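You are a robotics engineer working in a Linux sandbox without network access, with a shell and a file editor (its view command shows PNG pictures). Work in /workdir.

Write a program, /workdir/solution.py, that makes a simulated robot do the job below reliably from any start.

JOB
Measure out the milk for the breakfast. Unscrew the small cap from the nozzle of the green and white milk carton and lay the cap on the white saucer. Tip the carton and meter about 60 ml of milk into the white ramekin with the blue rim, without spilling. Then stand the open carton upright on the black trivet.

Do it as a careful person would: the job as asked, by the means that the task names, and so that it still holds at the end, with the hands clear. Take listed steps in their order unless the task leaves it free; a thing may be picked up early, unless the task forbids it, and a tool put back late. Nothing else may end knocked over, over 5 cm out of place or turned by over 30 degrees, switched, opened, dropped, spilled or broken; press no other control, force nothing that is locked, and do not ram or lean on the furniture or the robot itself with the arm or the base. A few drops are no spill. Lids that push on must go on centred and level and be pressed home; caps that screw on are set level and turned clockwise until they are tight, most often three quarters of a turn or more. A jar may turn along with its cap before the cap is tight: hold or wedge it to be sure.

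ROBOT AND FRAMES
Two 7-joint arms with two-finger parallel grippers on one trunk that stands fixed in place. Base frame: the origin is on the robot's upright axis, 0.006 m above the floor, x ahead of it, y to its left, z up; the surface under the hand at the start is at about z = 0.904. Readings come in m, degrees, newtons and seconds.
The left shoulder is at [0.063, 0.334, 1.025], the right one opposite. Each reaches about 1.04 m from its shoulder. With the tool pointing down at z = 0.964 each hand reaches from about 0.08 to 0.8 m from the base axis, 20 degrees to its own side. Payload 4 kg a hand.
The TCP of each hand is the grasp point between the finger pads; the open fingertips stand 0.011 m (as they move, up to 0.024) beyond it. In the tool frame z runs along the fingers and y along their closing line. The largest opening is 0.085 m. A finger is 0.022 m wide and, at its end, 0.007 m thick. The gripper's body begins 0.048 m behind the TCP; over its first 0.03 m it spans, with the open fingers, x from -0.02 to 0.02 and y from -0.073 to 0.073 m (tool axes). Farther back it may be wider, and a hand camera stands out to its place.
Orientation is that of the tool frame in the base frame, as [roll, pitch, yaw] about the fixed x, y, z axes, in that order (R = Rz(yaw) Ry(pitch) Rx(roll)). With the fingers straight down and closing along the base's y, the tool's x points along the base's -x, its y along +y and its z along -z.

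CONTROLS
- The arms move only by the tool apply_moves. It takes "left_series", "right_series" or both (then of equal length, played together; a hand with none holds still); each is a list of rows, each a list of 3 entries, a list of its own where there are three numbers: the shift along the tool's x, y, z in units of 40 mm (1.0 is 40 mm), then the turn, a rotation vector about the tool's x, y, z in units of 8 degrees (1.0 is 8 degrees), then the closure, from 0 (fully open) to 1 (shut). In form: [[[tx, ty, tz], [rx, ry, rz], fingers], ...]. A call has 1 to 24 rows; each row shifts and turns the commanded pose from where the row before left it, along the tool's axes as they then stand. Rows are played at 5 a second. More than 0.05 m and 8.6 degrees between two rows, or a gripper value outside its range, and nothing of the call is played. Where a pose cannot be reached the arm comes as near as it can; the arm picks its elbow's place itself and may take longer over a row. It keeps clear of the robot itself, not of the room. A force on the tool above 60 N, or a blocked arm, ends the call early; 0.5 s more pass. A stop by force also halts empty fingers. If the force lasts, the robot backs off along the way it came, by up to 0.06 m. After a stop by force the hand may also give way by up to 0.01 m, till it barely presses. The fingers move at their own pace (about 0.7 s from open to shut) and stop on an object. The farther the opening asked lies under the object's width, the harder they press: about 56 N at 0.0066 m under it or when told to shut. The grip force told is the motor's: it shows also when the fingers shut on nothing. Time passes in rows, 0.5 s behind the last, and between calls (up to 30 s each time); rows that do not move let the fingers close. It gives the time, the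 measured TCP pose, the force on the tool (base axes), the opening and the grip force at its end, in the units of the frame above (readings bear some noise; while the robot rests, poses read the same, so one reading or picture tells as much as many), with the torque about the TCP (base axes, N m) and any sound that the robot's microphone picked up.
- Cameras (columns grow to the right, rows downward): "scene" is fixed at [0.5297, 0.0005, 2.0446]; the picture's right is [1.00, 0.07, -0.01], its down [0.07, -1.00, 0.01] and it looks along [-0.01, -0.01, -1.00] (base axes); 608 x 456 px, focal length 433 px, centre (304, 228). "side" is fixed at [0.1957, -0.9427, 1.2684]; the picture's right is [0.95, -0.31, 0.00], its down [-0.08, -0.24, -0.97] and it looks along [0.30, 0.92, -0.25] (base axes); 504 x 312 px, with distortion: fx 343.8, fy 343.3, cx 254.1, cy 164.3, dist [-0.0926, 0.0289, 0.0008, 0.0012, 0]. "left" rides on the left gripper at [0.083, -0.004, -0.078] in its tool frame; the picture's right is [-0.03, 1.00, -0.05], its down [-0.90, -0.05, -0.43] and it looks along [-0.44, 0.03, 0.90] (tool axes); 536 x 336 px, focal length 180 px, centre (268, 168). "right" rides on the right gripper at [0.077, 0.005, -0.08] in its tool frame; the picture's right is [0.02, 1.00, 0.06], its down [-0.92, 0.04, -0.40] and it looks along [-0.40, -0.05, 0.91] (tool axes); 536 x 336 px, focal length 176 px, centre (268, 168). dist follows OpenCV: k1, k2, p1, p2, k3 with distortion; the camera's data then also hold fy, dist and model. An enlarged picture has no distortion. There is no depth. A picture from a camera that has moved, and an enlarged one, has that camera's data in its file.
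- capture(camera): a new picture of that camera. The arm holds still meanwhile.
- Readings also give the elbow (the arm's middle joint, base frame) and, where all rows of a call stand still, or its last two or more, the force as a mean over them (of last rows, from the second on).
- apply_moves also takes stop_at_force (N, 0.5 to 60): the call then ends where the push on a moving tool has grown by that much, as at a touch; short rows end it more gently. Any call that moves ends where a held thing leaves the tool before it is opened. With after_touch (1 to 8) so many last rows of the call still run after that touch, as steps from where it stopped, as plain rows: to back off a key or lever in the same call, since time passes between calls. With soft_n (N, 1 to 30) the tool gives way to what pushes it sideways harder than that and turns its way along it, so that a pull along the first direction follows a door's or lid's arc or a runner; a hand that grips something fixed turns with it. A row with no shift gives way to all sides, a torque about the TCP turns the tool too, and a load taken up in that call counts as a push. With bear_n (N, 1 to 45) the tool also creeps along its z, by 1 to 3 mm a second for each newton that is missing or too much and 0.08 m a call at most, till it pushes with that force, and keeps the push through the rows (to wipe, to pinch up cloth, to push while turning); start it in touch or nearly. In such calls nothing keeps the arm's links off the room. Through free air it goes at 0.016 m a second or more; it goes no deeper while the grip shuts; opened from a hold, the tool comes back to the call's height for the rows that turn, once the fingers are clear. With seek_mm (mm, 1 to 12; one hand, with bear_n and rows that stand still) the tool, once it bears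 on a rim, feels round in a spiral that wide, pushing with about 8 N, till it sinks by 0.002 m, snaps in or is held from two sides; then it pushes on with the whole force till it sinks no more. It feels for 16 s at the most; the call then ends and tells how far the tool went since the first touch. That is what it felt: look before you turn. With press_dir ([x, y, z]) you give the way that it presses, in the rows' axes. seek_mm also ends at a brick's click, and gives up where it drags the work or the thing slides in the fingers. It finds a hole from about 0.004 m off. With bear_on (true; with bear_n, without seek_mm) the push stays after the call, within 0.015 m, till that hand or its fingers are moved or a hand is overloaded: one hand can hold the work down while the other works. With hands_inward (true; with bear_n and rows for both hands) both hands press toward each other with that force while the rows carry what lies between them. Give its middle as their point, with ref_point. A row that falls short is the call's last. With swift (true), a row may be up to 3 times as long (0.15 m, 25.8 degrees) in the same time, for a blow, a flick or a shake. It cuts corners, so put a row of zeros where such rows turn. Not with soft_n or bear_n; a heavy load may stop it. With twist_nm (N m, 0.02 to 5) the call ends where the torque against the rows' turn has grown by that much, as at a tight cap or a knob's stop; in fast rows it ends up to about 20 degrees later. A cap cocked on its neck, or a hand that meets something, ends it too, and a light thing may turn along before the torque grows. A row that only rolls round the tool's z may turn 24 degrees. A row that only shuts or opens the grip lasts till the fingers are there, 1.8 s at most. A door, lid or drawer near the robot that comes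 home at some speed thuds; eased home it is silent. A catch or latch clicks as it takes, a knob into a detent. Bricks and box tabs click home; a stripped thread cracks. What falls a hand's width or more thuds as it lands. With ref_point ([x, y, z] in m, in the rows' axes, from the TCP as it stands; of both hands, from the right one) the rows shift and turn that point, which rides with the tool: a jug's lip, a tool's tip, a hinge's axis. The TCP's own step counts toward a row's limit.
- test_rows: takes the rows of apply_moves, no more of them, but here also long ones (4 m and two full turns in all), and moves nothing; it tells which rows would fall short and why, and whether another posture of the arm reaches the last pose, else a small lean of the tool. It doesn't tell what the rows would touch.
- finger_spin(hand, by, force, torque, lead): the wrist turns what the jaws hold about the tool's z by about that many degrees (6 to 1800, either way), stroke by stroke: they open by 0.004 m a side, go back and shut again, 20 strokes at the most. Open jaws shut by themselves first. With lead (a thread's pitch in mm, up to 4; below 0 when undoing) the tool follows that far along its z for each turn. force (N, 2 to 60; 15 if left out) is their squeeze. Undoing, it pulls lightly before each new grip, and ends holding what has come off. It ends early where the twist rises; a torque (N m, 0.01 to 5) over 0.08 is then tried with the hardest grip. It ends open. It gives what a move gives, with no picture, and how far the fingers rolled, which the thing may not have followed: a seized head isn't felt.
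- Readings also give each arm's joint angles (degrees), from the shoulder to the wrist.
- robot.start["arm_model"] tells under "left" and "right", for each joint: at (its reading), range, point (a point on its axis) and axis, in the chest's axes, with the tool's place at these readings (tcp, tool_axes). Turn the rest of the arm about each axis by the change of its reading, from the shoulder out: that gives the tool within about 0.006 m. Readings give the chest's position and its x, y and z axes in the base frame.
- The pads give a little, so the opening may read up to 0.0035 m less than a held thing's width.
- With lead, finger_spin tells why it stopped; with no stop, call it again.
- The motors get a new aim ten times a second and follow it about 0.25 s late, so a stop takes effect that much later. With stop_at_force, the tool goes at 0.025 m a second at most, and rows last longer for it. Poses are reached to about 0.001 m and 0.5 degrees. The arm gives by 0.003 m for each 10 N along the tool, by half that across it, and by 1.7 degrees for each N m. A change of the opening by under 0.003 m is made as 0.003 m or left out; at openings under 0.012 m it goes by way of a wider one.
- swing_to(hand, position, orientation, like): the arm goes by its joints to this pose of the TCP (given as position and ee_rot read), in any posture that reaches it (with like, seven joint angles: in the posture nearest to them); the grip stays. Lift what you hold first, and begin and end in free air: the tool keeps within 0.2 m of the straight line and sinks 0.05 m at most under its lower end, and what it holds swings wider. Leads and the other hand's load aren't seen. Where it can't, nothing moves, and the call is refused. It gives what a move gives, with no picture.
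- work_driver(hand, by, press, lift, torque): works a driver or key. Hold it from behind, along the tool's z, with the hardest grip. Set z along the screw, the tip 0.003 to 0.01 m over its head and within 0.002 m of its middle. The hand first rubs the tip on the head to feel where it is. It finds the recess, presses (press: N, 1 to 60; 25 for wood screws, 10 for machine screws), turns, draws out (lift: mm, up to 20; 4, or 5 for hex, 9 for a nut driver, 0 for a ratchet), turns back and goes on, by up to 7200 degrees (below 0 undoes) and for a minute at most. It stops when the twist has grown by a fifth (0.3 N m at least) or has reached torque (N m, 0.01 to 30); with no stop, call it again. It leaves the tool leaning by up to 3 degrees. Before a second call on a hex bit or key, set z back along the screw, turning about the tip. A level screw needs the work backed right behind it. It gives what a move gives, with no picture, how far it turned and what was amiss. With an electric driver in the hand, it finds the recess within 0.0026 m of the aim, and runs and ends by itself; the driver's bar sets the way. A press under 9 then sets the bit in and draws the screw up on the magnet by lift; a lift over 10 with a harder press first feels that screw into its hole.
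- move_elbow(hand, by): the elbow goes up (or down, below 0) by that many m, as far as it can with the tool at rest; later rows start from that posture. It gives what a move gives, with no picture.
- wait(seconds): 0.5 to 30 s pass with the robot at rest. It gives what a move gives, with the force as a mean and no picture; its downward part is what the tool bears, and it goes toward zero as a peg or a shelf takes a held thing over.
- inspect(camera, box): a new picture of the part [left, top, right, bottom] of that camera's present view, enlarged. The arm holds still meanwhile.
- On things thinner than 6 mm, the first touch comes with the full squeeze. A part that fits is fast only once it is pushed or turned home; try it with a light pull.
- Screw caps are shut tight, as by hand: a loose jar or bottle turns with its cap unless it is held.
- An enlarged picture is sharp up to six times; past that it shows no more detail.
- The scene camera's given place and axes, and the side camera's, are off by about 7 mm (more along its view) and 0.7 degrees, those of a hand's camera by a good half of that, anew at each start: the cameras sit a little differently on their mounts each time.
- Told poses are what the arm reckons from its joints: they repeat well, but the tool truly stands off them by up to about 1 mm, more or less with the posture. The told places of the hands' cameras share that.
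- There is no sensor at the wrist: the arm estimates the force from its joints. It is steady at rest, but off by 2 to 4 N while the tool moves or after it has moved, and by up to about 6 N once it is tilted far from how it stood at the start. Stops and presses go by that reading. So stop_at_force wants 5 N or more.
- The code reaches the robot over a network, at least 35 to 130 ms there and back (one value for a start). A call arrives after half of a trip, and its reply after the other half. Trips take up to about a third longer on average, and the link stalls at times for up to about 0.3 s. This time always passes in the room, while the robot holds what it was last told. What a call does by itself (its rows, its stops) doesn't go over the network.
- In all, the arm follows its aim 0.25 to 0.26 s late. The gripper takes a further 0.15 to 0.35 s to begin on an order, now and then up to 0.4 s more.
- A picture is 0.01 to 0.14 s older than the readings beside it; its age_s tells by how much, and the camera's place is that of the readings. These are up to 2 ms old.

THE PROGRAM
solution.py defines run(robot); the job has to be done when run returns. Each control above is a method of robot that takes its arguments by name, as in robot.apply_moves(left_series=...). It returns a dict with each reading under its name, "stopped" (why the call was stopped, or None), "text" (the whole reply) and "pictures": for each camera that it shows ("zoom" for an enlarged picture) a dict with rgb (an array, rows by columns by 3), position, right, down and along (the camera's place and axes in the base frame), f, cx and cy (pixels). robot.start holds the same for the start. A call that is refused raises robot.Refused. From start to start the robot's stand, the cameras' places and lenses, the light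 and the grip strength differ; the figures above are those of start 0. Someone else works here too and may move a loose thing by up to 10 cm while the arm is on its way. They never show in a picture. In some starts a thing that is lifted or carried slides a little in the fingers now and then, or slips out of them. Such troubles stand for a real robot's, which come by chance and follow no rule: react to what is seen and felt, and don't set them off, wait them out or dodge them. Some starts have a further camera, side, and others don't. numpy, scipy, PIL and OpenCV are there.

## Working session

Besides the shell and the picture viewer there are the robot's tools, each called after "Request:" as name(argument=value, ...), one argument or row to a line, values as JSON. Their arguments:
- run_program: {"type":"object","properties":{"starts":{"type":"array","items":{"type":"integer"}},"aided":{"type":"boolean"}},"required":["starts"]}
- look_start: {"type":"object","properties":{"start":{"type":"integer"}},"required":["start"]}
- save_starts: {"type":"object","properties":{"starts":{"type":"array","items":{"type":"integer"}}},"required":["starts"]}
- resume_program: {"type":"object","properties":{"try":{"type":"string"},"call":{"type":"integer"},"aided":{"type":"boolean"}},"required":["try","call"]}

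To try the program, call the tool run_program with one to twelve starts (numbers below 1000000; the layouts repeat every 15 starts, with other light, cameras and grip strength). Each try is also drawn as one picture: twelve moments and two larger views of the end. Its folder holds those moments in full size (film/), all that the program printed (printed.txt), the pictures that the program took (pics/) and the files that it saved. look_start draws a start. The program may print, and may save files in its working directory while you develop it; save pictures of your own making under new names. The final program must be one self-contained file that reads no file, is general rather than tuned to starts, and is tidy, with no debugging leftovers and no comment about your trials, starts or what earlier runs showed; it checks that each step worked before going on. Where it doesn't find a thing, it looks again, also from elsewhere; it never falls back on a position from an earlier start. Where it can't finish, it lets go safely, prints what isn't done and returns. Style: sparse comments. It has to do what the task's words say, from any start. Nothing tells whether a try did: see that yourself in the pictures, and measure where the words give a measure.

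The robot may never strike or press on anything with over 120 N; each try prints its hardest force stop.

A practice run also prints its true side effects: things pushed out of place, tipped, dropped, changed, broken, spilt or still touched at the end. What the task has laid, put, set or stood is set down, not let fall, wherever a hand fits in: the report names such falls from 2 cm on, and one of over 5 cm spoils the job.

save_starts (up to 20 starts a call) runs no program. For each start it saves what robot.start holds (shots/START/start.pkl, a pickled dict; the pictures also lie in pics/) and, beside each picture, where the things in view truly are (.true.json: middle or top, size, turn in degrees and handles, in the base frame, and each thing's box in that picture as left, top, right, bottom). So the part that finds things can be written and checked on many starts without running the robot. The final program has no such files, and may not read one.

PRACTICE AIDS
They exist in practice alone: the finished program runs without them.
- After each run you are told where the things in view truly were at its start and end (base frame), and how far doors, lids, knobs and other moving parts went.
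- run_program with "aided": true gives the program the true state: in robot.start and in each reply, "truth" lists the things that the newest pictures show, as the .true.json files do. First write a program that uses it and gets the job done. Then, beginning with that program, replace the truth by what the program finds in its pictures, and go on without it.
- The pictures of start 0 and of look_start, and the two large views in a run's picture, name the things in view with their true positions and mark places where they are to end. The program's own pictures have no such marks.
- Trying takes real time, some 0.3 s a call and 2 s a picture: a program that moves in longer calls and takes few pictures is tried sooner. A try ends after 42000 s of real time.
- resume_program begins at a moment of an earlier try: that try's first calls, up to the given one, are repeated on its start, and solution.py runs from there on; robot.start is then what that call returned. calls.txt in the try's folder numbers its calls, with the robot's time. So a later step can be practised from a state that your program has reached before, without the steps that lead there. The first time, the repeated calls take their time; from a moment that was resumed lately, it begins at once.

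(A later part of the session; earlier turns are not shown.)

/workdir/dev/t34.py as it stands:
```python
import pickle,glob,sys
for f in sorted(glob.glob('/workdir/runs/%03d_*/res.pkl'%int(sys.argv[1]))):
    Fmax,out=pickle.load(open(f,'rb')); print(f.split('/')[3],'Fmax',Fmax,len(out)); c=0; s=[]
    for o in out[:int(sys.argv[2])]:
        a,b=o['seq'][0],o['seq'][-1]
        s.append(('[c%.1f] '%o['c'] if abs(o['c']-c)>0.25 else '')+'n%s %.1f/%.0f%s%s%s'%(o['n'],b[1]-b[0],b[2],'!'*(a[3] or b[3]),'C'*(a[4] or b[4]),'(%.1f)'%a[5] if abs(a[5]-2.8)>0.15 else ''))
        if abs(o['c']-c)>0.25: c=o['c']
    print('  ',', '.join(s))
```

```bash
cd /workdir && cat src/a_core.py src/b_things.py src/c_milk.py
```

```text
"""Opens the milk carton, meters 60 ml into the ramekin and stands the carton on the trivet.

The left hand holds the carton from the side, camera up, and watches its own pour.
The right hand unscrews the cap from above and lays it on the saucer.
"""
import contextlib
import itertools
import warnings

import cv2
import numpy as np
from scipy.ndimage import correlate, grey_opening
from scipy.optimize import least_squares
from scipy.spatial.transform import Rotation

UP = np.array([0.0, 0.0, 1.0])
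HANDS = ("left", "right")
JAWS_OPEN = 0.085


class Trouble(Exception):
    """A step cannot be finished."""


# ---------------------------------------------------------------- geometry

def turn(axis, degrees):
    return Rotation.from_rotvec(np.asarray(axis, float) * np.radians(degrees)).as_matrix()


def heading(degrees):
    return turn(UP, degrees)[:, 0]


def bearing(vector):
    return float(np.degrees(np.arctan2(vector[1], vector[0])))


def wrap(degrees, period=360):
    return (degrees + period / 2) % period - period / 2


def apart(a, b):
    return float(np.hypot(a[0] - b[0], a[1] - b[1]))


def at_height(point, z):
    return np.array([point[0], point[1], z])


def pointing_down(yaw):
    """Tool axes with the camera on the side opposite to the heading."""
    return turn(UP, yaw) @ np.diag([-1.0, 1.0, -1.0])


def pointing_level(yaw):
    """Tool axes with the fingers along the heading and the camera on top."""
    return turn(UP, yaw) @ np.array([[0.0, 0, 1], [0, -1, 0], [1, 0, 0]])


def arc(radius, z=0.0, middle=0.0, span=360.0, count=48):
    angles = np.radians(middle + span * ((np.arange(count) + 0.5) / count - 0.5))
    return np.c_[radius * np.cos(angles), radius * np.sin(angles), np.full(count, z)]


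def lattice(xs, ys, zs):
    return np.stack(np.meshgrid(xs, ys, zs, indexing="ij"), -1).reshape(-1, 3).astype(float)


def steps(reach, step):
    count = int(round(reach / step))
    return np.arange(-count, count + 1) * step


def limb(a, b, radius):
    """Points whose hull is about a capsule."""
    ball = np.delete(lattice(*[(-1, 0, 1)] * 3), 13, axis=0)
    ball *= radius / np.linalg.norm(ball, axis=1, keepdims=True)
    return np.vstack([a + ball, b + ball])


# ---------------------------------------------------------------- pictures

def blur(image, sigma):
    return cv2.GaussianBlur(image, (0, 0), sigma)


class View:
    """A picture, its camera, and the hulls of what stands in front of the work."""

    def __init__(self, camera, picture, errors, hulls=()):
        self.camera, self.errors, self.hulls = camera, errors, hulls
        self.rgb = np.asarray(picture["rgb"], np.float32)[..., :3]
        self.f, self.centre = picture["f"], np.array([picture["cx"], picture["cy"]]) - 0.5
        self.told_place = np.asarray(picture["position"], float)
        self.told_axes = Rotation.from_matrix(
            np.column_stack([picture[key] for key in ("right", "down", "along")])).as_matrix()
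        self.layers = {}

    def pose(self, error=None):
        error = self.errors[self.camera] if error is None else error
        return (self.told_place + self.told_axes @ error[:3],
                self.told_axes @ Rotation.from_rotvec(error[3:]).as_matrix())

    @property
    def place(self):
        return self.pose()[0]

    def carry(self, origin, rotation, target):
        """Moves camera and hulls rigidly, so that the origin comes to lie at the target."""
        self.told_place = target + rotation @ (self.told_place - origin)
        self.told_axes = rotation @ self.told_axes
        self.hulls = [target + (hull - origin) @ rotation.T for hull in self.hulls]
        return self

    def local(self, points):
        place, axes = self.pose()
        return (points - place) @ axes

    def project(self, points):
        local = self.local(points)
        return self.centre + self.f * local[..., :2] / np.maximum(local[..., 2:], 1e-3)

    def on_plane(self, pixels, z, error=None):
        place, axes = self.pose(error)
        rays = np.c_[(np.atleast_2d(pixels) - self.centre) / self.f, np.ones(len(np.atleast_2d(pixels)))] @ axes.T
        return place + rays * ((z - place[2]) / np.minimum(rays[:, 2:], -1e-3))

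    def layer(self, name):
        """A measure per pixel; NaN where the robot is in the way."""
        if name not in self.layers:
            red, green, blue = cv2.split(blur(self.rgb, 0.7) + 12)
            if name == "green":
                image = np.clip(((green - np.maximum(red, blue)) / green - 0.08) / 0.17, 0, 1)
            elif name == "tint":  # any green at all, also under glare
                tint = np.log(green / np.sqrt(red * blue))
                image = np.clip((tint - np.median(tint[tint < 0.2]) - 0.04) / 0.18, 0, 1)
            elif name == "blue":
                image = np.log(blue / red)
            else:
                image = np.log(red + green + blue)
            hidden = cv2.morphologyEx((self.rgb.max(2) < 3).astype(np.uint8), cv2.MORPH_OPEN, np.ones((21, 21)))
            for hull in self.hulls:
                ahead = hull[self.local(hull)[:, 2] > 0.005]
                if len(ahead) > 2:
                    outline = np.clip(self.project(ahead), -2e4, 2e4).astype(np.int32)
                    cv2.fillConvexPoly(hidden, cv2.convexHull(outline), 1)
            self.layers[name] = np.where(hidden, np.nan, image).astype(np.float32)
        return self.layers[name]

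    def sample(self, name, points):
        pixels = np.clip(self.project(points), -9, 9999).astype(np.float32).reshape(-1, 2)
        padded = np.pad(pixels, ((0, -len(pixels) % 1024), (0, 0))).reshape(-1, 1024, 2)
        values = cv2.remap(self.layer(name), padded, None, cv2.INTER_LINEAR, borderValue=np.nan)
        return values.ravel()[:len(pixels)].reshape(points.shape[:-1])

    def edge(self, name, curve, width, full):
        """From -1 to 1: how much higher the layer is left of the curve than right of it."""
        rays = curve - self.place
        right = np.cross(rays, np.gradient(curve, axis=-2))
        pixel = np.linalg.norm(rays, axis=-1, keepdims=True) / self.f
        right *= np.maximum(width, pixel) / np.linalg.norm(right, axis=-1, keepdims=True)
        return np.tanh((self.sample(name, curve - right) - self.sample(name, curve + right)) / full)


def plan_grid(z, step, x=(0.24, 1.0), y=(-0.75, 0.6)):
    xs, ys = np.arange(*x, step), np.arange(*y, step)
    return lattice(xs, ys, [z]).reshape(len(xs), len(ys), 3)


def grain(view, grid, coarse):
    """The view from straight above without its broad shading, and where that is valid."""
    light = view.sample("light", grid)
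    rays = view.place - grid
    valid = np.isfinite(light) & (rays[..., 2] > 0.42 * np.linalg.norm(rays, axis=-1))
    light = np.where(valid, light, 0).astype(np.float32)
    weight = valid.astype(np.float32)
    fine = blur(light, 0.8) / (blur(weight, 0.8) + 1e-6)
    return (fine - blur(light, coarse) / (blur(weight, coarse) + 1e-6)) * weight, valid


def matching_patches(first, second, reach, size=28):
    """Grid cells of the first plan and the cells where the second shows the same grain."""
    (a, a_valid), (b, b_valid) = first, second
    found = []
    for i in range(reach, a.shape[0] - size - reach, size):
        for j in range(reach, a.shape[1] - size - reach, size):
            patch = np.s_[i:i + size, j:j + size]
            if not (a_valid[patch].all() and b_valid[patch].all()):
                continue
            around = b[i - reach:i + size + reach, j - reach:j + size + reach]
            fit = cv2.matchTemplate(around, a[patch], cv2.TM_CCOEFF_NORMED)
            u, v = np.unravel_index(fit.argmax(), fit.shape)
            if fit[u, v] < 0.72 or min(u, v) == 0 or max(u, v) == 2 * reach:
                continue
            near = fit[u - 1:u + 2, v - 1:v + 2]
            slope = np.array([near[2, 1] - near[0, 1], near[1, 2] - near[1, 0]]) / 2
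            skew = (near[0, 0] + near[2, 2] - near[0, 2] - near[2, 0]) / 4
            bend = np.array([[near[:, 1] @ (1, -2, 1), skew], [skew, near[1] @ (1, -2, 1)]])
            if np.linalg.eigvalsh(bend).max() < -0.04:
                cell = np.array([i, j]) + size / 2
                found.append([cell, cell + (u - reach, v - reach) - np.linalg.solve(bend, slope)])
    return np.reshape(found, (-1, 2, 2))


def calibrate(views, errors, counter):
    """Finds the counter's height and each camera's mounting error from the grain that the views share."""
    mount, posture = np.array([4, 4, 6, 8, 8, 8]) / 1000, np.array([0.5, 0.5, 0.5, 1.2, 1.2, 1.2]) / 1000
    spreads = {"scene": 2 * mount, "left": mount, "right": mount}
    spreads.update({view: posture for view in views if view.camera in HANDS})
    spread = np.concatenate([[0.02], *spreads.values()])
    x, first_counter = np.zeros(len(spread)), counter

    def unpack(x):
        return first_counter + x[0] * spread[0], dict(zip(spreads, (x * spread)[1:].reshape(-1, 6)))

    def gaps(x):
        z, guess = unpack(x)
        ends = [[view.on_plane(pixels, z, guess[view.camera] + guess.get(view, 0)) for view, pixels in tie]
                for tie in ties]
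        return np.vstack([a - b for a, b in ends])[:, :2]

    for step, reach in ((0.002, 22), (0.0015, 5)):
        grid = plan_grid(counter, step)
        plans = {view: grain(view, grid, 6) for view in views}
        ties, tally = [], dict.fromkeys(errors, 0)
        for a, b in itertools.combinations(views, 2):
            cells = matching_patches(plans[a], plans[b], reach)
            if len(cells) >= 5 and not a.camera == b.camera == "scene":
                points = grid[0, 0] + np.pad(cells * step, ((0, 0), (0, 0), (0, 1)))
                ties.append(((a, a.project(points[:, 0])), (b, b.project(points[:, 1]))))
                tally[a.camera] += len(cells)
                tally[b.camera] += len(cells)
        if min(tally.values()) < 30:
            return None
        for tolerance in np.geomspace(step * reach, 0.0004, 5):
            weights = 1 / np.hypot(1, np.linalg.norm(gaps(x), axis=1, keepdims=True) / tolerance) / 0.0005
            x = least_squares(lambda y: np.r_[(gaps(y) * weights).ravel(), y], x, ftol=1e-3).x
        counter, guess = unpack(x)
        errors.update({camera: guess[camera] for camera in errors})
        log("calibrate", len(gaps(x)), np.median(abs(gaps(x)) * 1000).round(2), counter, x.round(1))  #DEV
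    return counter


# ---------------------------------------------------------------- the things and how to see them

def rings(view, states, radius, z=0.0, span=360.0, facing=0.0, count=48):
    """One arc for each state, centred on the camera's side (facing 0) or the far side (180)."""
    toward = view.place - states[:, :3]
    angles = np.arctan2(toward[:, 1:2], toward[:, :1]) + np.radians(
        facing + span * ((np.arange(count) + 0.5) / count - 0.5))
    radius = np.reshape(radius, (-1, 1))
    return states[:, None, :3] + np.stack(
        [radius * np.cos(angles), radius * np.sin(angles), np.full(angles.shape, z)], -1)


def evenness(ring):
    return np.exp(-((ring - np.roll(ring, 1, axis=-1)) / 0.06) ** 2)


def disc_mean(image, radius):
    disc = cv2.getStructuringElement(cv2.MORPH_ELLIPSE, (2 * radius + 1,) * 2).astype(np.float32)
    return cv2.filter2D(np.nan_to_num(image).astype(np.float32), -1, disc / disc.sum())


class Thing:
    """A state is x, y, z of the thing's top centre, and its radius or yaw."""
    name = ""
    height = reach = fourth = 0.0
    slack = (0.012, 0.012, 0.0, 0.0)
    enough, strays = 0.5, 0.2

    def evidence(self, view, states, width):
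        """For each state, values near 1 where the outline is as expected; NaN where unseen."""
        raise NotImplementedError

    def likelihood(self, view, grid):
        states = np.c_[grid.reshape(-1, 3), np.full(grid[..., 0].size, self.fourth)].astype(np.float32)
        parts = [np.nan_to_num(self.evidence(view, part, 0.004)).mean(1) for part in np.array_split(states, 20)]
        return np.concatenate(parts).reshape(grid.shape[:2])

    def first_guesses(self, point):
        return np.array([[*point, self.fourth]])

    def score(self, views, states, width):
        return sum(np.nan_to_num(self.evidence(view, states, width)).mean(1) for view in views)

    def refine(self, views, state, slack=None):
        slack = np.array(self.slack if slack is None else slack, float)
        moves = np.array(list(itertools.product(*[np.linspace(-s, s, 5 if i < 2 else 3) if s else [0]
                                                  for i, s in enumerate(slack)])))
        moves = moves[np.argsort(np.abs(moves[:, :3]).sum(1), kind="stable")]
        for shrink in 0.6 ** np.arange(8):
            states = state + moves * shrink
            state = states[self.score(views, states, max(0.0005, 0.4 * slack[0] * shrink)).argmax()]
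        return state

    def quality(self, views, state):
        """The mean evidence, and the share of the outline in sight, summed over the views."""
        values = np.array([self.evidence(view, state[None], 0.0018)[0] for view in views])
        seen = np.isfinite(values)
        return np.nansum(values) / max(seen.sum(), 1), seen.mean(1).sum()

    def candidates(self, views, counter, last_state=None, count=4):
        grid = plan_grid(counter + self.height, 0.005, x=(0.3, 0.95))
        chart = sum(self.likelihood(view, grid) for view in views)
        if last_state is not None:
            chart[np.linalg.norm(grid[..., :2] - last_state[:2], axis=-1) > self.strays] = -np.inf
        states = []
        for _ in range(count):
            point = grid[np.unravel_index(chart.argmax(), chart.shape)]
            chart[np.linalg.norm(grid - point, axis=-1) < 0.05] = -np.inf
            guesses = self.first_guesses(point)
            states.append(self.refine(views, guesses[self.score(views, guesses, 0.004).argmax()]))
        return sorted(states, key=lambda state: -self.score(views, state[None], 0.0012)[0])


class Carton(Thing):
    """The state is the centre of the nozzle's white flange and the yaw of the long side."""
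    name = "carton"
    height, reach, enough = 0.1773, 0.065, 0.45
    slack = (0.008, 0.008, 0.0008, 6.0)
    half, swivel = np.array([0.045, 0.0284]), UP
    roof, ear, lip, cap_top = -0.0008, 0.0292, 0.0107, 0.0137
    flange, nozzle = 0.016, 0.0103
    width, stiffness = 0.06, 10000.0

    @classmethod
    def pinch(cls, opening):
        """The carton narrows as a whole between the fingers."""
        cls.half = np.array([cls.half[0], 0.481 * opening])

    def likelihood(self, view, grid):
        green = view.sample("green", grid)
        return 1.5 * disc_mean(green, 7) - disc_mean(green, 14)

    def first_guesses(self, point):
        return np.array([[*(point + shift), yaw] for yaw in range(-90, 90, 10)
                         for shift in lattice(steps(0.018, 0.006), steps(0.018, 0.006), [0])])

    def evidence(self, view, states, width):
        length, breadth = self.half
        axes = Rotation.from_rotvec(np.radians(states[:, 3:]) * self.swivel).as_matrix()

        def line(a, b, count):
            points = np.linspace(a, b, count + 2)[1:-1] + UP * self.roof
            return view.edge("tint", states[:, None, :3] + points @ axes.transpose(0, 2, 1), width, 0.6)

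        parts = []
        for s in (1, -1):
            first, last, tip = (s * length, -s * breadth, 0), (s * length, s * breadth, 0), (s * length, 0, -self.ear)
            ear_in_sight = ((view.place - states[:, :3]) * axes[:, :, 0]).sum(1, keepdims=True) * s > length
            parts.append(np.where(ear_in_sight, np.hstack([line(first, tip, 5), line(tip, last, 5)]),
                                  line(first, last, 10)))
            parts.append(line(last, (-s * length, s * breadth, 0), 18))
        flange = rings(view, states, self.flange, span=200, count=20)
        flange[..., 2] -= ((flange - states[:, None, :3]) * axes[:, None, :, 2]).sum(-1)
        return np.hstack([*parts, view.edge("tint", flange, min(width, 0.002), -0.6)])

    def corners(self):
        return lattice((-1, 1), (-1, 1), (-self.height, self.roof)) * (*self.half, 1)


class HeldCarton(Carton):
    """In the frame of the level hand: the middle of the carton's near top edge, and its pitch between the pads."""
    slack, swivel, enough = (0.002, 0.002, 0.0015, 2.5), np.array([0.0, 1.0, 0.0]), 0.45
    sight = lattice((-0.03, 0.06), (-0.036, 0.036), (0.0, 0.085))

    def at_flange(self, states):
        along = Rotation.from_rotvec(np.radians(states[:, 3:]) * self.swivel).apply((self.half[0], 0, 0))
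        return np.c_[states[:, :3] + along, states[:, 3]]

    def evidence(self, view, states, width):
        up = Rotation.from_rotvec(np.radians(states[:, 3:]) * self.swivel).apply(UP)
        roof_in_sight = ((view.place - states[:, :3]) * up).sum(1, keepdims=True) > 0.006
        return super().evidence(view, self.at_flange(states), width) * roof_in_sight

    def fit(self, view):
        places, fits = lattice(np.arange(-0.054, 0, 0.003), [0], np.arange(-0.005, 0.078, 0.002)), []
        for pitch in steps(16, 8):
            guesses = np.c_[places, np.full(len(places), pitch)]
            fits.append(self.refine([view], guesses[self.score([view], guesses, 0.0015).argmax()]))
        return self.refine([view], fits[self.score([view], np.array(fits), 0.0015).argmax()])


class Flange(Carton):
    """The white ring under the cap alone, which fixes the cap's axis."""
    slack = (0.003, 0.003, 0.0, 0.0)

    def evidence(self, view, states, width):
        return view.edge("green", rings(view, states, self.flange, span=220), width, -0.6)


class Cap(Thing):
    """The cap once it is off: a green spot with nothing green around it."""
    name = "cap"
    height, reach, enough, strays = 0.009, 0.05, 0.55, np.inf

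    def likelihood(self, view, grid):
        green = view.sample("green", grid)
        return disc_mean(green, 2) - 2 * disc_mean(green, 6)

    def evidence(self, view, states, width):
        def green(radius):
            return view.sample("green", rings(view, states, radius, count=16))

        return np.hstack([green(0.004) - green(0.03), green(0.008) - green(0.021), green(0.012) - green(0.016)])


class Ramekin(Thing):
    name = "ramekin"
    height, reach, fourth, enough = 0.0625, 0.06, 0.0422, 0.5
    slack = (0.006, 0.006, 0.0, 0.0)
    wall, band, depth = 0.0035, 0.0068, 0.0512
    film = 4.2  # ml that cover the floor

    def evidence(self, view, states, width):
        radius, narrow = states[:, 3], min(width, 0.002)
        toward = view.place - states[:, :3]
        from_the_side = np.hypot(toward[:, :1], toward[:, 1:2]) > 0.4 * toward[:, 2:]
        band = [view.edge("blue", rings(view, states, radius, z, span=140, count=28), narrow, full)
                for z, full in ((-0.0006, -0.15), (-self.band, 0.15))]
        return np.hstack([
            view.edge("light", rings(view, states, radius, span=190, facing=180, count=24), narrow, 0.35),
            view.edge("light", rings(view, states, radius - self.wall, count=24), narrow, -0.2),
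            np.where(from_the_side, np.hstack(band), np.nan)])


class Saucer(Thing):
    name = "saucer"
    height, reach, fourth, enough = 0.019, 0.09, 0.0745, 0.65
    slack = (0.008, 0.008, 0.0, 0.0015)

    def evidence(self, view, states, width):
        rim = view.edge("light", rings(view, states, states[:, 3]), width + 0.001, 0.4)
        return rim * evenness(view.sample("light", rings(view, states, 0.6 * states[:, 3])))


class Trivet(Thing):
    name = "trivet"
    height, reach, fourth, enough = 0.017, 0.11, 0.085, 0.52
    slack = (0.004, 0.004, 0.0, 0.002)

    def likelihood(self, view, grid):
        """How far the brightness slopes agree in their direction, as they do across bars."""
        fine = cv2.resize(grid, None, fx=2, fy=2)
        light, valid = grain(view, fine, 4)
        du, dv = np.gradient(blur(light, 0.8))
        doubled = (du + 1j * dv) ** 2 / (du ** 2 + dv ** 2 + 0.012 ** 2) * valid
        inner, outer = (disc_mean(doubled.real, r) + 1j * disc_mean(doubled.imag, r) for r in (30, 60))
        return np.abs(inner - outer)[::2, ::2]

    def first_guesses(self, point):
        return np.array([[*(point + shift), radius] for radius in np.arange(0.073, 0.101, 0.003)
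                         for shift in lattice(steps(0.027, 0.003), steps(0.027, 0.003), [0])])

    def evidence(self, view, states, width):
        """The outer hoop is even all round, unlike the speckled counter and the bars."""
        bars, hoop, beside = (view.sample("light", rings(view, states, states[:, 3] + gap, count=60))
                              for gap in (-0.02, 0, 0.014))
        plain = np.fmax(*(np.nanmean(evenness(ring), 1, keepdims=True) for ring in (bars, beside)))
        return evenness(hoop) + 0.3 * np.tanh((beside - hoop) / 0.2) - 0.2 - 2 * np.fmax(plain - 0.55, 0)


CARTON, HELD, FLANGE, CAP = Carton(), HeldCarton(), Flange(), Cap()
RAMEKIN, SAUCER, TRIVET = Ramekin(), Saucer(), Trivet()


# ---------------------------------------------------------------- the milk

DROOP = 15
ROW_TIME = 0.2
FIRST_DROPS, PUDDLE = 2.5, 9.0  # ml, too little to show a level


def tipped(tilt, toward=90.0):
    """The carton's axes when tipped toward a bearing, nearly over its broad side, the hand's end raised."""
    return turn(np.cross(UP, heading(toward)), tilt) @ turn(UP, toward - 90 + DROOP)


class Outflow:
    """The nozzle as a round weir: the flow goes with the square of the milk's head over its lip.

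    Contents are in ml, heads in mm. Every content that the carton may have had is followed through the pour.
    """
    capacity = 880.0
    rate = 0.28  # ml a second at a head of 1 mm

    def __init__(self):
        shares = (np.arange(24) + 0.5) / 24
        cells = lattice(2 * shares - 1, 2 * shares - 1, -shares) * (*CARTON.half, CARTON.height)
        bore = np.vstack([arc(CARTON.nozzle - 0.001, z) for z in (0, CARTON.lip)])
        self.tilts, self.contents = np.arange(30.0, 140.0), np.arange(0, 0.88 * self.capacity, 5)
        self.heads = 1000 * np.array([np.quantile(cells @ up, self.contents / self.capacity) - (bore @ up).min()
                                      for up in (tipped(tilt)[2] for tilt in self.tilts)])
        self.remainders = self.contents

    def head(self, content, tilt):
        row, share = int(tilt - self.tilts[0]), tilt % 1
        return np.interp(content, self.contents, (1 - share) * self.heads[row] + share * self.heads[row + 1])

    def tilt_for(self, content, head):
        heads = [np.interp(content, self.contents, row) for row in self.heads]
        return float(np.interp(head, np.maximum.accumulate(heads), self.tilts))

    def drained(self, content, tilts):
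        """What is left after a row's time at each of the tilts."""
        for tilt in tilts:
            flow = self.rate * np.clip(self.head(content, tilt), 0, 15) ** 2
            content = np.maximum(content - ROW_TIME * flow, 0)
        return content

    def note(self, tilts):
        self.remainders = self.drained(self.remainders, tilts)

    def remainder(self, poured):
        """The most that can be left when so much has come out."""
        return float(np.interp(max(poured, 0.2), self.contents - self.remainders, self.remainders))

    def sip(self, content, start, amount, head=5.0):
        """The tilts, row by row, that pour about the amount and then stop the flow."""
        plans, tilts = [], list(np.linspace(start, self.tilt_for(content, head), 5)[1:])
        for row in range(17):
            plans.append([*tilts, *np.linspace(tilts[-1], self.tilt_for(content, -3), 5)[1:]])
            tilts.append(self.tilt_for(content - (row + 2) * ROW_TIME * self.rate * head ** 2, head))
        return min(plans, key=lambda plan: abs(content - self.drained(content, plan) - amount))


class Wall:
    """The ramekin's far inner wall and the floor before it, unrolled: rows go down, columns go round."""

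    def __init__(self, view, ramekin, facing):
        radius = ramekin[3] - RAMEKIN.wall
        self.area = np.pi * radius ** 2
        self.depths = np.arange(0.012, RAMEKIN.depth + 0.02, 0.00025)
        points = ramekin[:3] + arc(radius, 0, facing, 130, 260) - self.depths[:, None, None] * UP
        rays = view.place - points
        at_rim = points + rays * (self.depths[:, None, None] / rays[..., 2:])
        in_sight = np.linalg.norm(at_rim - ramekin[:3], axis=-1) < radius - 0.002
        self.light, self.blue = (np.where(in_sight, view.sample(name, points), np.nan) for name in ("light", "blue"))

    def splashes(self, earlier):
        """The share of it that shows drops which were not there before."""
        valid = np.isfinite(self.light + earlier.light)
        change, weight = np.where(valid, self.light - earlier.light, 0).astype(np.float32), valid.astype(np.float32)
        fine, broad = (blur(change, sigma) / (blur(weight, sigma) + 1e-6) for sigma in (2, 10))
        return np.mean((fine - broad)[valid] > 0.08)

    def milk(self):
        """The ml under the clearest level line that has lighter and creamier below it."""
        def rise(image, rows):
            kernel = np.r_[-np.ones(rows), 0, np.ones(rows)][:, None] / rows
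            return correlate(image, kernel, mode="nearest")

        without_glints = grey_opening(np.nan_to_num(self.light, nan=9), (12, 1))
        step = rise(without_glints, 4) - rise(self.blue, 8)
        levels, columns = np.flatnonzero(self.depths < RAMEKIN.depth + 0.004), np.arange(step.shape[1])
        profiles = []
        for slant in steps(4, 1):
            rows = levels[:, None] + np.round(np.linspace(-slant, slant, len(columns))).astype(int)
            lines = step[np.maximum(rows, 0), columns]
            profiles.append(np.where(np.isfinite(lines).mean(1) > 0.3, np.nanmedian(lines, 1), 0))
        clarity = np.max(profiles, 0)
        level = clarity.argmax()
        above = np.maximum(level - np.arange(6, 18), 0)  # the meniscus shows a second line under its true edge
        if clarity[above].max() > max(0.45 * clarity[level], 0.06):
            level = above[clarity[above].argmax()]
        depth = self.depths[level]
        self.debug = "line %.1f clarity %.2f above %.2f" % (depth * 1000, clarity[level], clarity[:max(level - 6, 1)].max())  #DEV
        milk = RAMEKIN.film + self.area * (RAMEKIN.depth - depth) * 1e6
        return milk if milk > PUDDLE else 0.0
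```

```bash
cd /workdir && python3 dev/t34.py 36 48; ls runs | tail -30
```

```text
036_start101 Fmax 53.6 48
   [c60.0] n3 1.8/19, [c59.2] n3 2.1/14(3.0), [c58.4] n3 2.2/16, [c58.0] n3 2.1/14, [c57.2] n4 1.7/21(3.0), n4 2.3/18(3.0), n4 2.3/20(3.2), [c56.4] n4 2.5/29, n4 2.5/22, n2 2.0/20C, n2 2.0/21(3.0), [c55.5] n4 2.3/20, [c55.1] n6 2.3/24(3.2), n2 2.3/20, n4 2.3/21(3.2), n4 2.5/22, n2 2.5/27(3.0), n4 2.5/24, n3 2.2/20, [c54.8] n2 2.3/22(3.0), n2 2.5/23(3.0), [c54.5] n5 2.6/25, n4 2.7/25, n4 3.9/35(3.0), n5 2.7/26(3.0), n5 2.7/20, n4 -0.1/8!(1.7), [c50.7] n6 2.3/26(3.2), n4 2.4/22, [c50.2] n4 2.8/28, n2 2.8/32, n2 2.8/27(3.0), n4 2.8/27, n4 2.8/28(3.1), n4 2.8/28, n2 2.8/28(3.0), n2 2.6/30(3.0), n4 2.9/28(3.0), n5 2.9/26(3.2), n4 2.6/28, n3 3.2/35, n3 2.9/32, n6 2.6/30(3.3), n6 2.9/28(3.3), n6 2.9/28(3.2), n2 2.6/30(3.1), n4 2.6/28, n4 2.9/28(3.0)
036_start110 Fmax 73.9 36
   [c60.0] n3 1.1/10, [c58.0] n3 2.1/24, n3 1.8/25, n3 1.8/24, n4 2.1/26(3.1), n4 2.1/24(3.2), n4 2.1/24(3.4), n4 1.8/25(3.3), n4 1.8/26, n2 2.1/23(3.0), [c57.6] n4 2.2/21, n3 1.9/26(3.0), n2 2.3/23, n3 1.9/25, n4 1.9/25(3.2), n2 1.9/19, n6 0.3/0C(3.0), [c52.2] n3 1.9/26(3.0), [c51.4] n6 2.4/29, n5 2.7/31(3.1), n5 2.4/34, n2 2.4/28(3.0), n5 0.3/2!(1.9), [c47.4] n2 2.4/32(3.0), n2 2.8/27, n4 2.4/30, n3 2.4/29, n4 2.4/31, n3 2.4/31, n5 2.5/31, n2 2.5/31, n6 2.5/30(3.2), n5 2.6/34(3.2), n2 2.6/36, n2 2.6/33, n6 0.7/17!(2.2)
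036_start21 Fmax 75.1 48
   [c60.0] n3 2.3/26, n3 1.9/24, [c59.6] n3 2.3/24(3.0), n3 2.7/27, n4 2.3/22, n4 2.3/24(3.1), n4 2.3/24(3.0), n4 2.3/24(3.2), n2 -0.3/0!C(2.3), [c53.2] n4 1.7/25(3.2), n6 1.9/26(3.2), [c52.2] n3 2.3/29(3.0), n2 2.3/33(3.0), n4 2.7/31, n3 2.4/28, n2 2.4/29(3.4), n2 2.8/26, n4 2.8/29(3.0), n3 2.4/33, n6 2.8/32(3.0), n2 2.4/32, n6 2.4/30(3.2), n2 2.5/29(3.0), n6 2.2/34(3.0), n5 2.5/30(3.0), n5 2.2/34, n4 2.5/34, n6 2.5/31!(2.3), n4 2.5/32, n3 2.5/33(3.0), n3 2.5/30, n5 2.5/27(3.0), n4 2.5/30, n6 2.5/30(3.0), n3 2.5/30(3.0), n3 2.5/34, n4 2.5/31, n2 2.5/28(3.0), n4 2.2/31, n2 2.5/27, n5 -0.1/1!(2.0), [c48.0] n5 2.1/27(3.0), n5 2.1/27(3.2), n5 2.3/27, [c47.6] n2 2.1/33, n6 2.2/29(3.2), [c47.3] n2 2.4/30, n3 2.6/36
036_start36 Fmax 66.5 20
   [c60.0] n3 1.8/22, n3 1.8/16, [c58.8] n3 1.8/18, [c58.0] n3 2.1/18, [c57.2] n4 2.2/26, n4 2.2/24, n4 2.6/22, n4 2.2/21, n5 2.4/26(3.2), n6 -0.0/0C, [c52.1] n5 2.5/23, n4 2.2/26(3.0), n3 2.3/28, n2 2.3/26(3.0), n4 2.3/27, n3 2.3/26(3.0), [c51.7] n6 0.5/0, [c47.7] n6 2.5/24(3.0), [c47.3] n5 2.5/31(3.1), n6 0.6/11
027_start36
027_start43
027_start44
029_start100
029_start101
029_start102
029_start103
029_start104
029_start105
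029_start106
029_start107
029_start108
029_start109
029_start110
029_start111
030_start110
031_start110
032_start110
033_start101
033_start110
033_start20
033_start21
033_start35
033_start36
034_start110
035_start110
036_start101
036_start110
036_start21
036_start36
```

```bash
cd /workdir && diff -rq src dev/src_v28; cat dev/sub.py; for s in 100 102 103 104 105 106 108 111; do grep -h -E "^bite|^watch" runs/029_start$s/log.txt 2>/dev/null | head -3; done; ls runs/029_start100; for d in runs/027_*; do echo $d $(grep -h "^bite" $d/log.txt | tr '\n' ';') $(grep -h "^sip" $d/log.txt | head -1 | cut -c1-40); done
```

```text
Files src/d_rig.py and dev/src_v28/d_rig.py differ
def sub(f,a,b):
    f='/workdir/src/'+f; s=open(f).read(); assert s.count(a)==1,(f,a,s.count(a)); open(f,'w').write(s.replace(a,b))
calls.txt
film
film.png
pics
printed.txt
solution.py
runs/027_start17 bite 3.3 0.0588 16.1 False;
runs/027_start18 bite 3.3 0.0589 17.6 False; sip 18.0 [91.5 92.8 94. 95.2 95.4 95.4
runs/027_start20 bite 3.3 0.0588 19.0 False;
runs/027_start21 bite 3.3 0.0585 12.6 False;bite 4.5 0.0551 0.2 False;bite 10.7 0.0511 21.4 False; sip 18.0 [90. 91.2 92.4 93.6 93.7 93.8
runs/027_start23 bite 3.3 0.0593 21.7 False;
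runs/027_start36 bite 3.3 0.0665 0.0 False;bite 6.3 0.054 0.6 False;bite 10.7 0.0516 22.8 False; sip 17.9 [89.8 91.1 92.4 93.6 93.7 93.8
runs/027_start43
runs/027_start44
```

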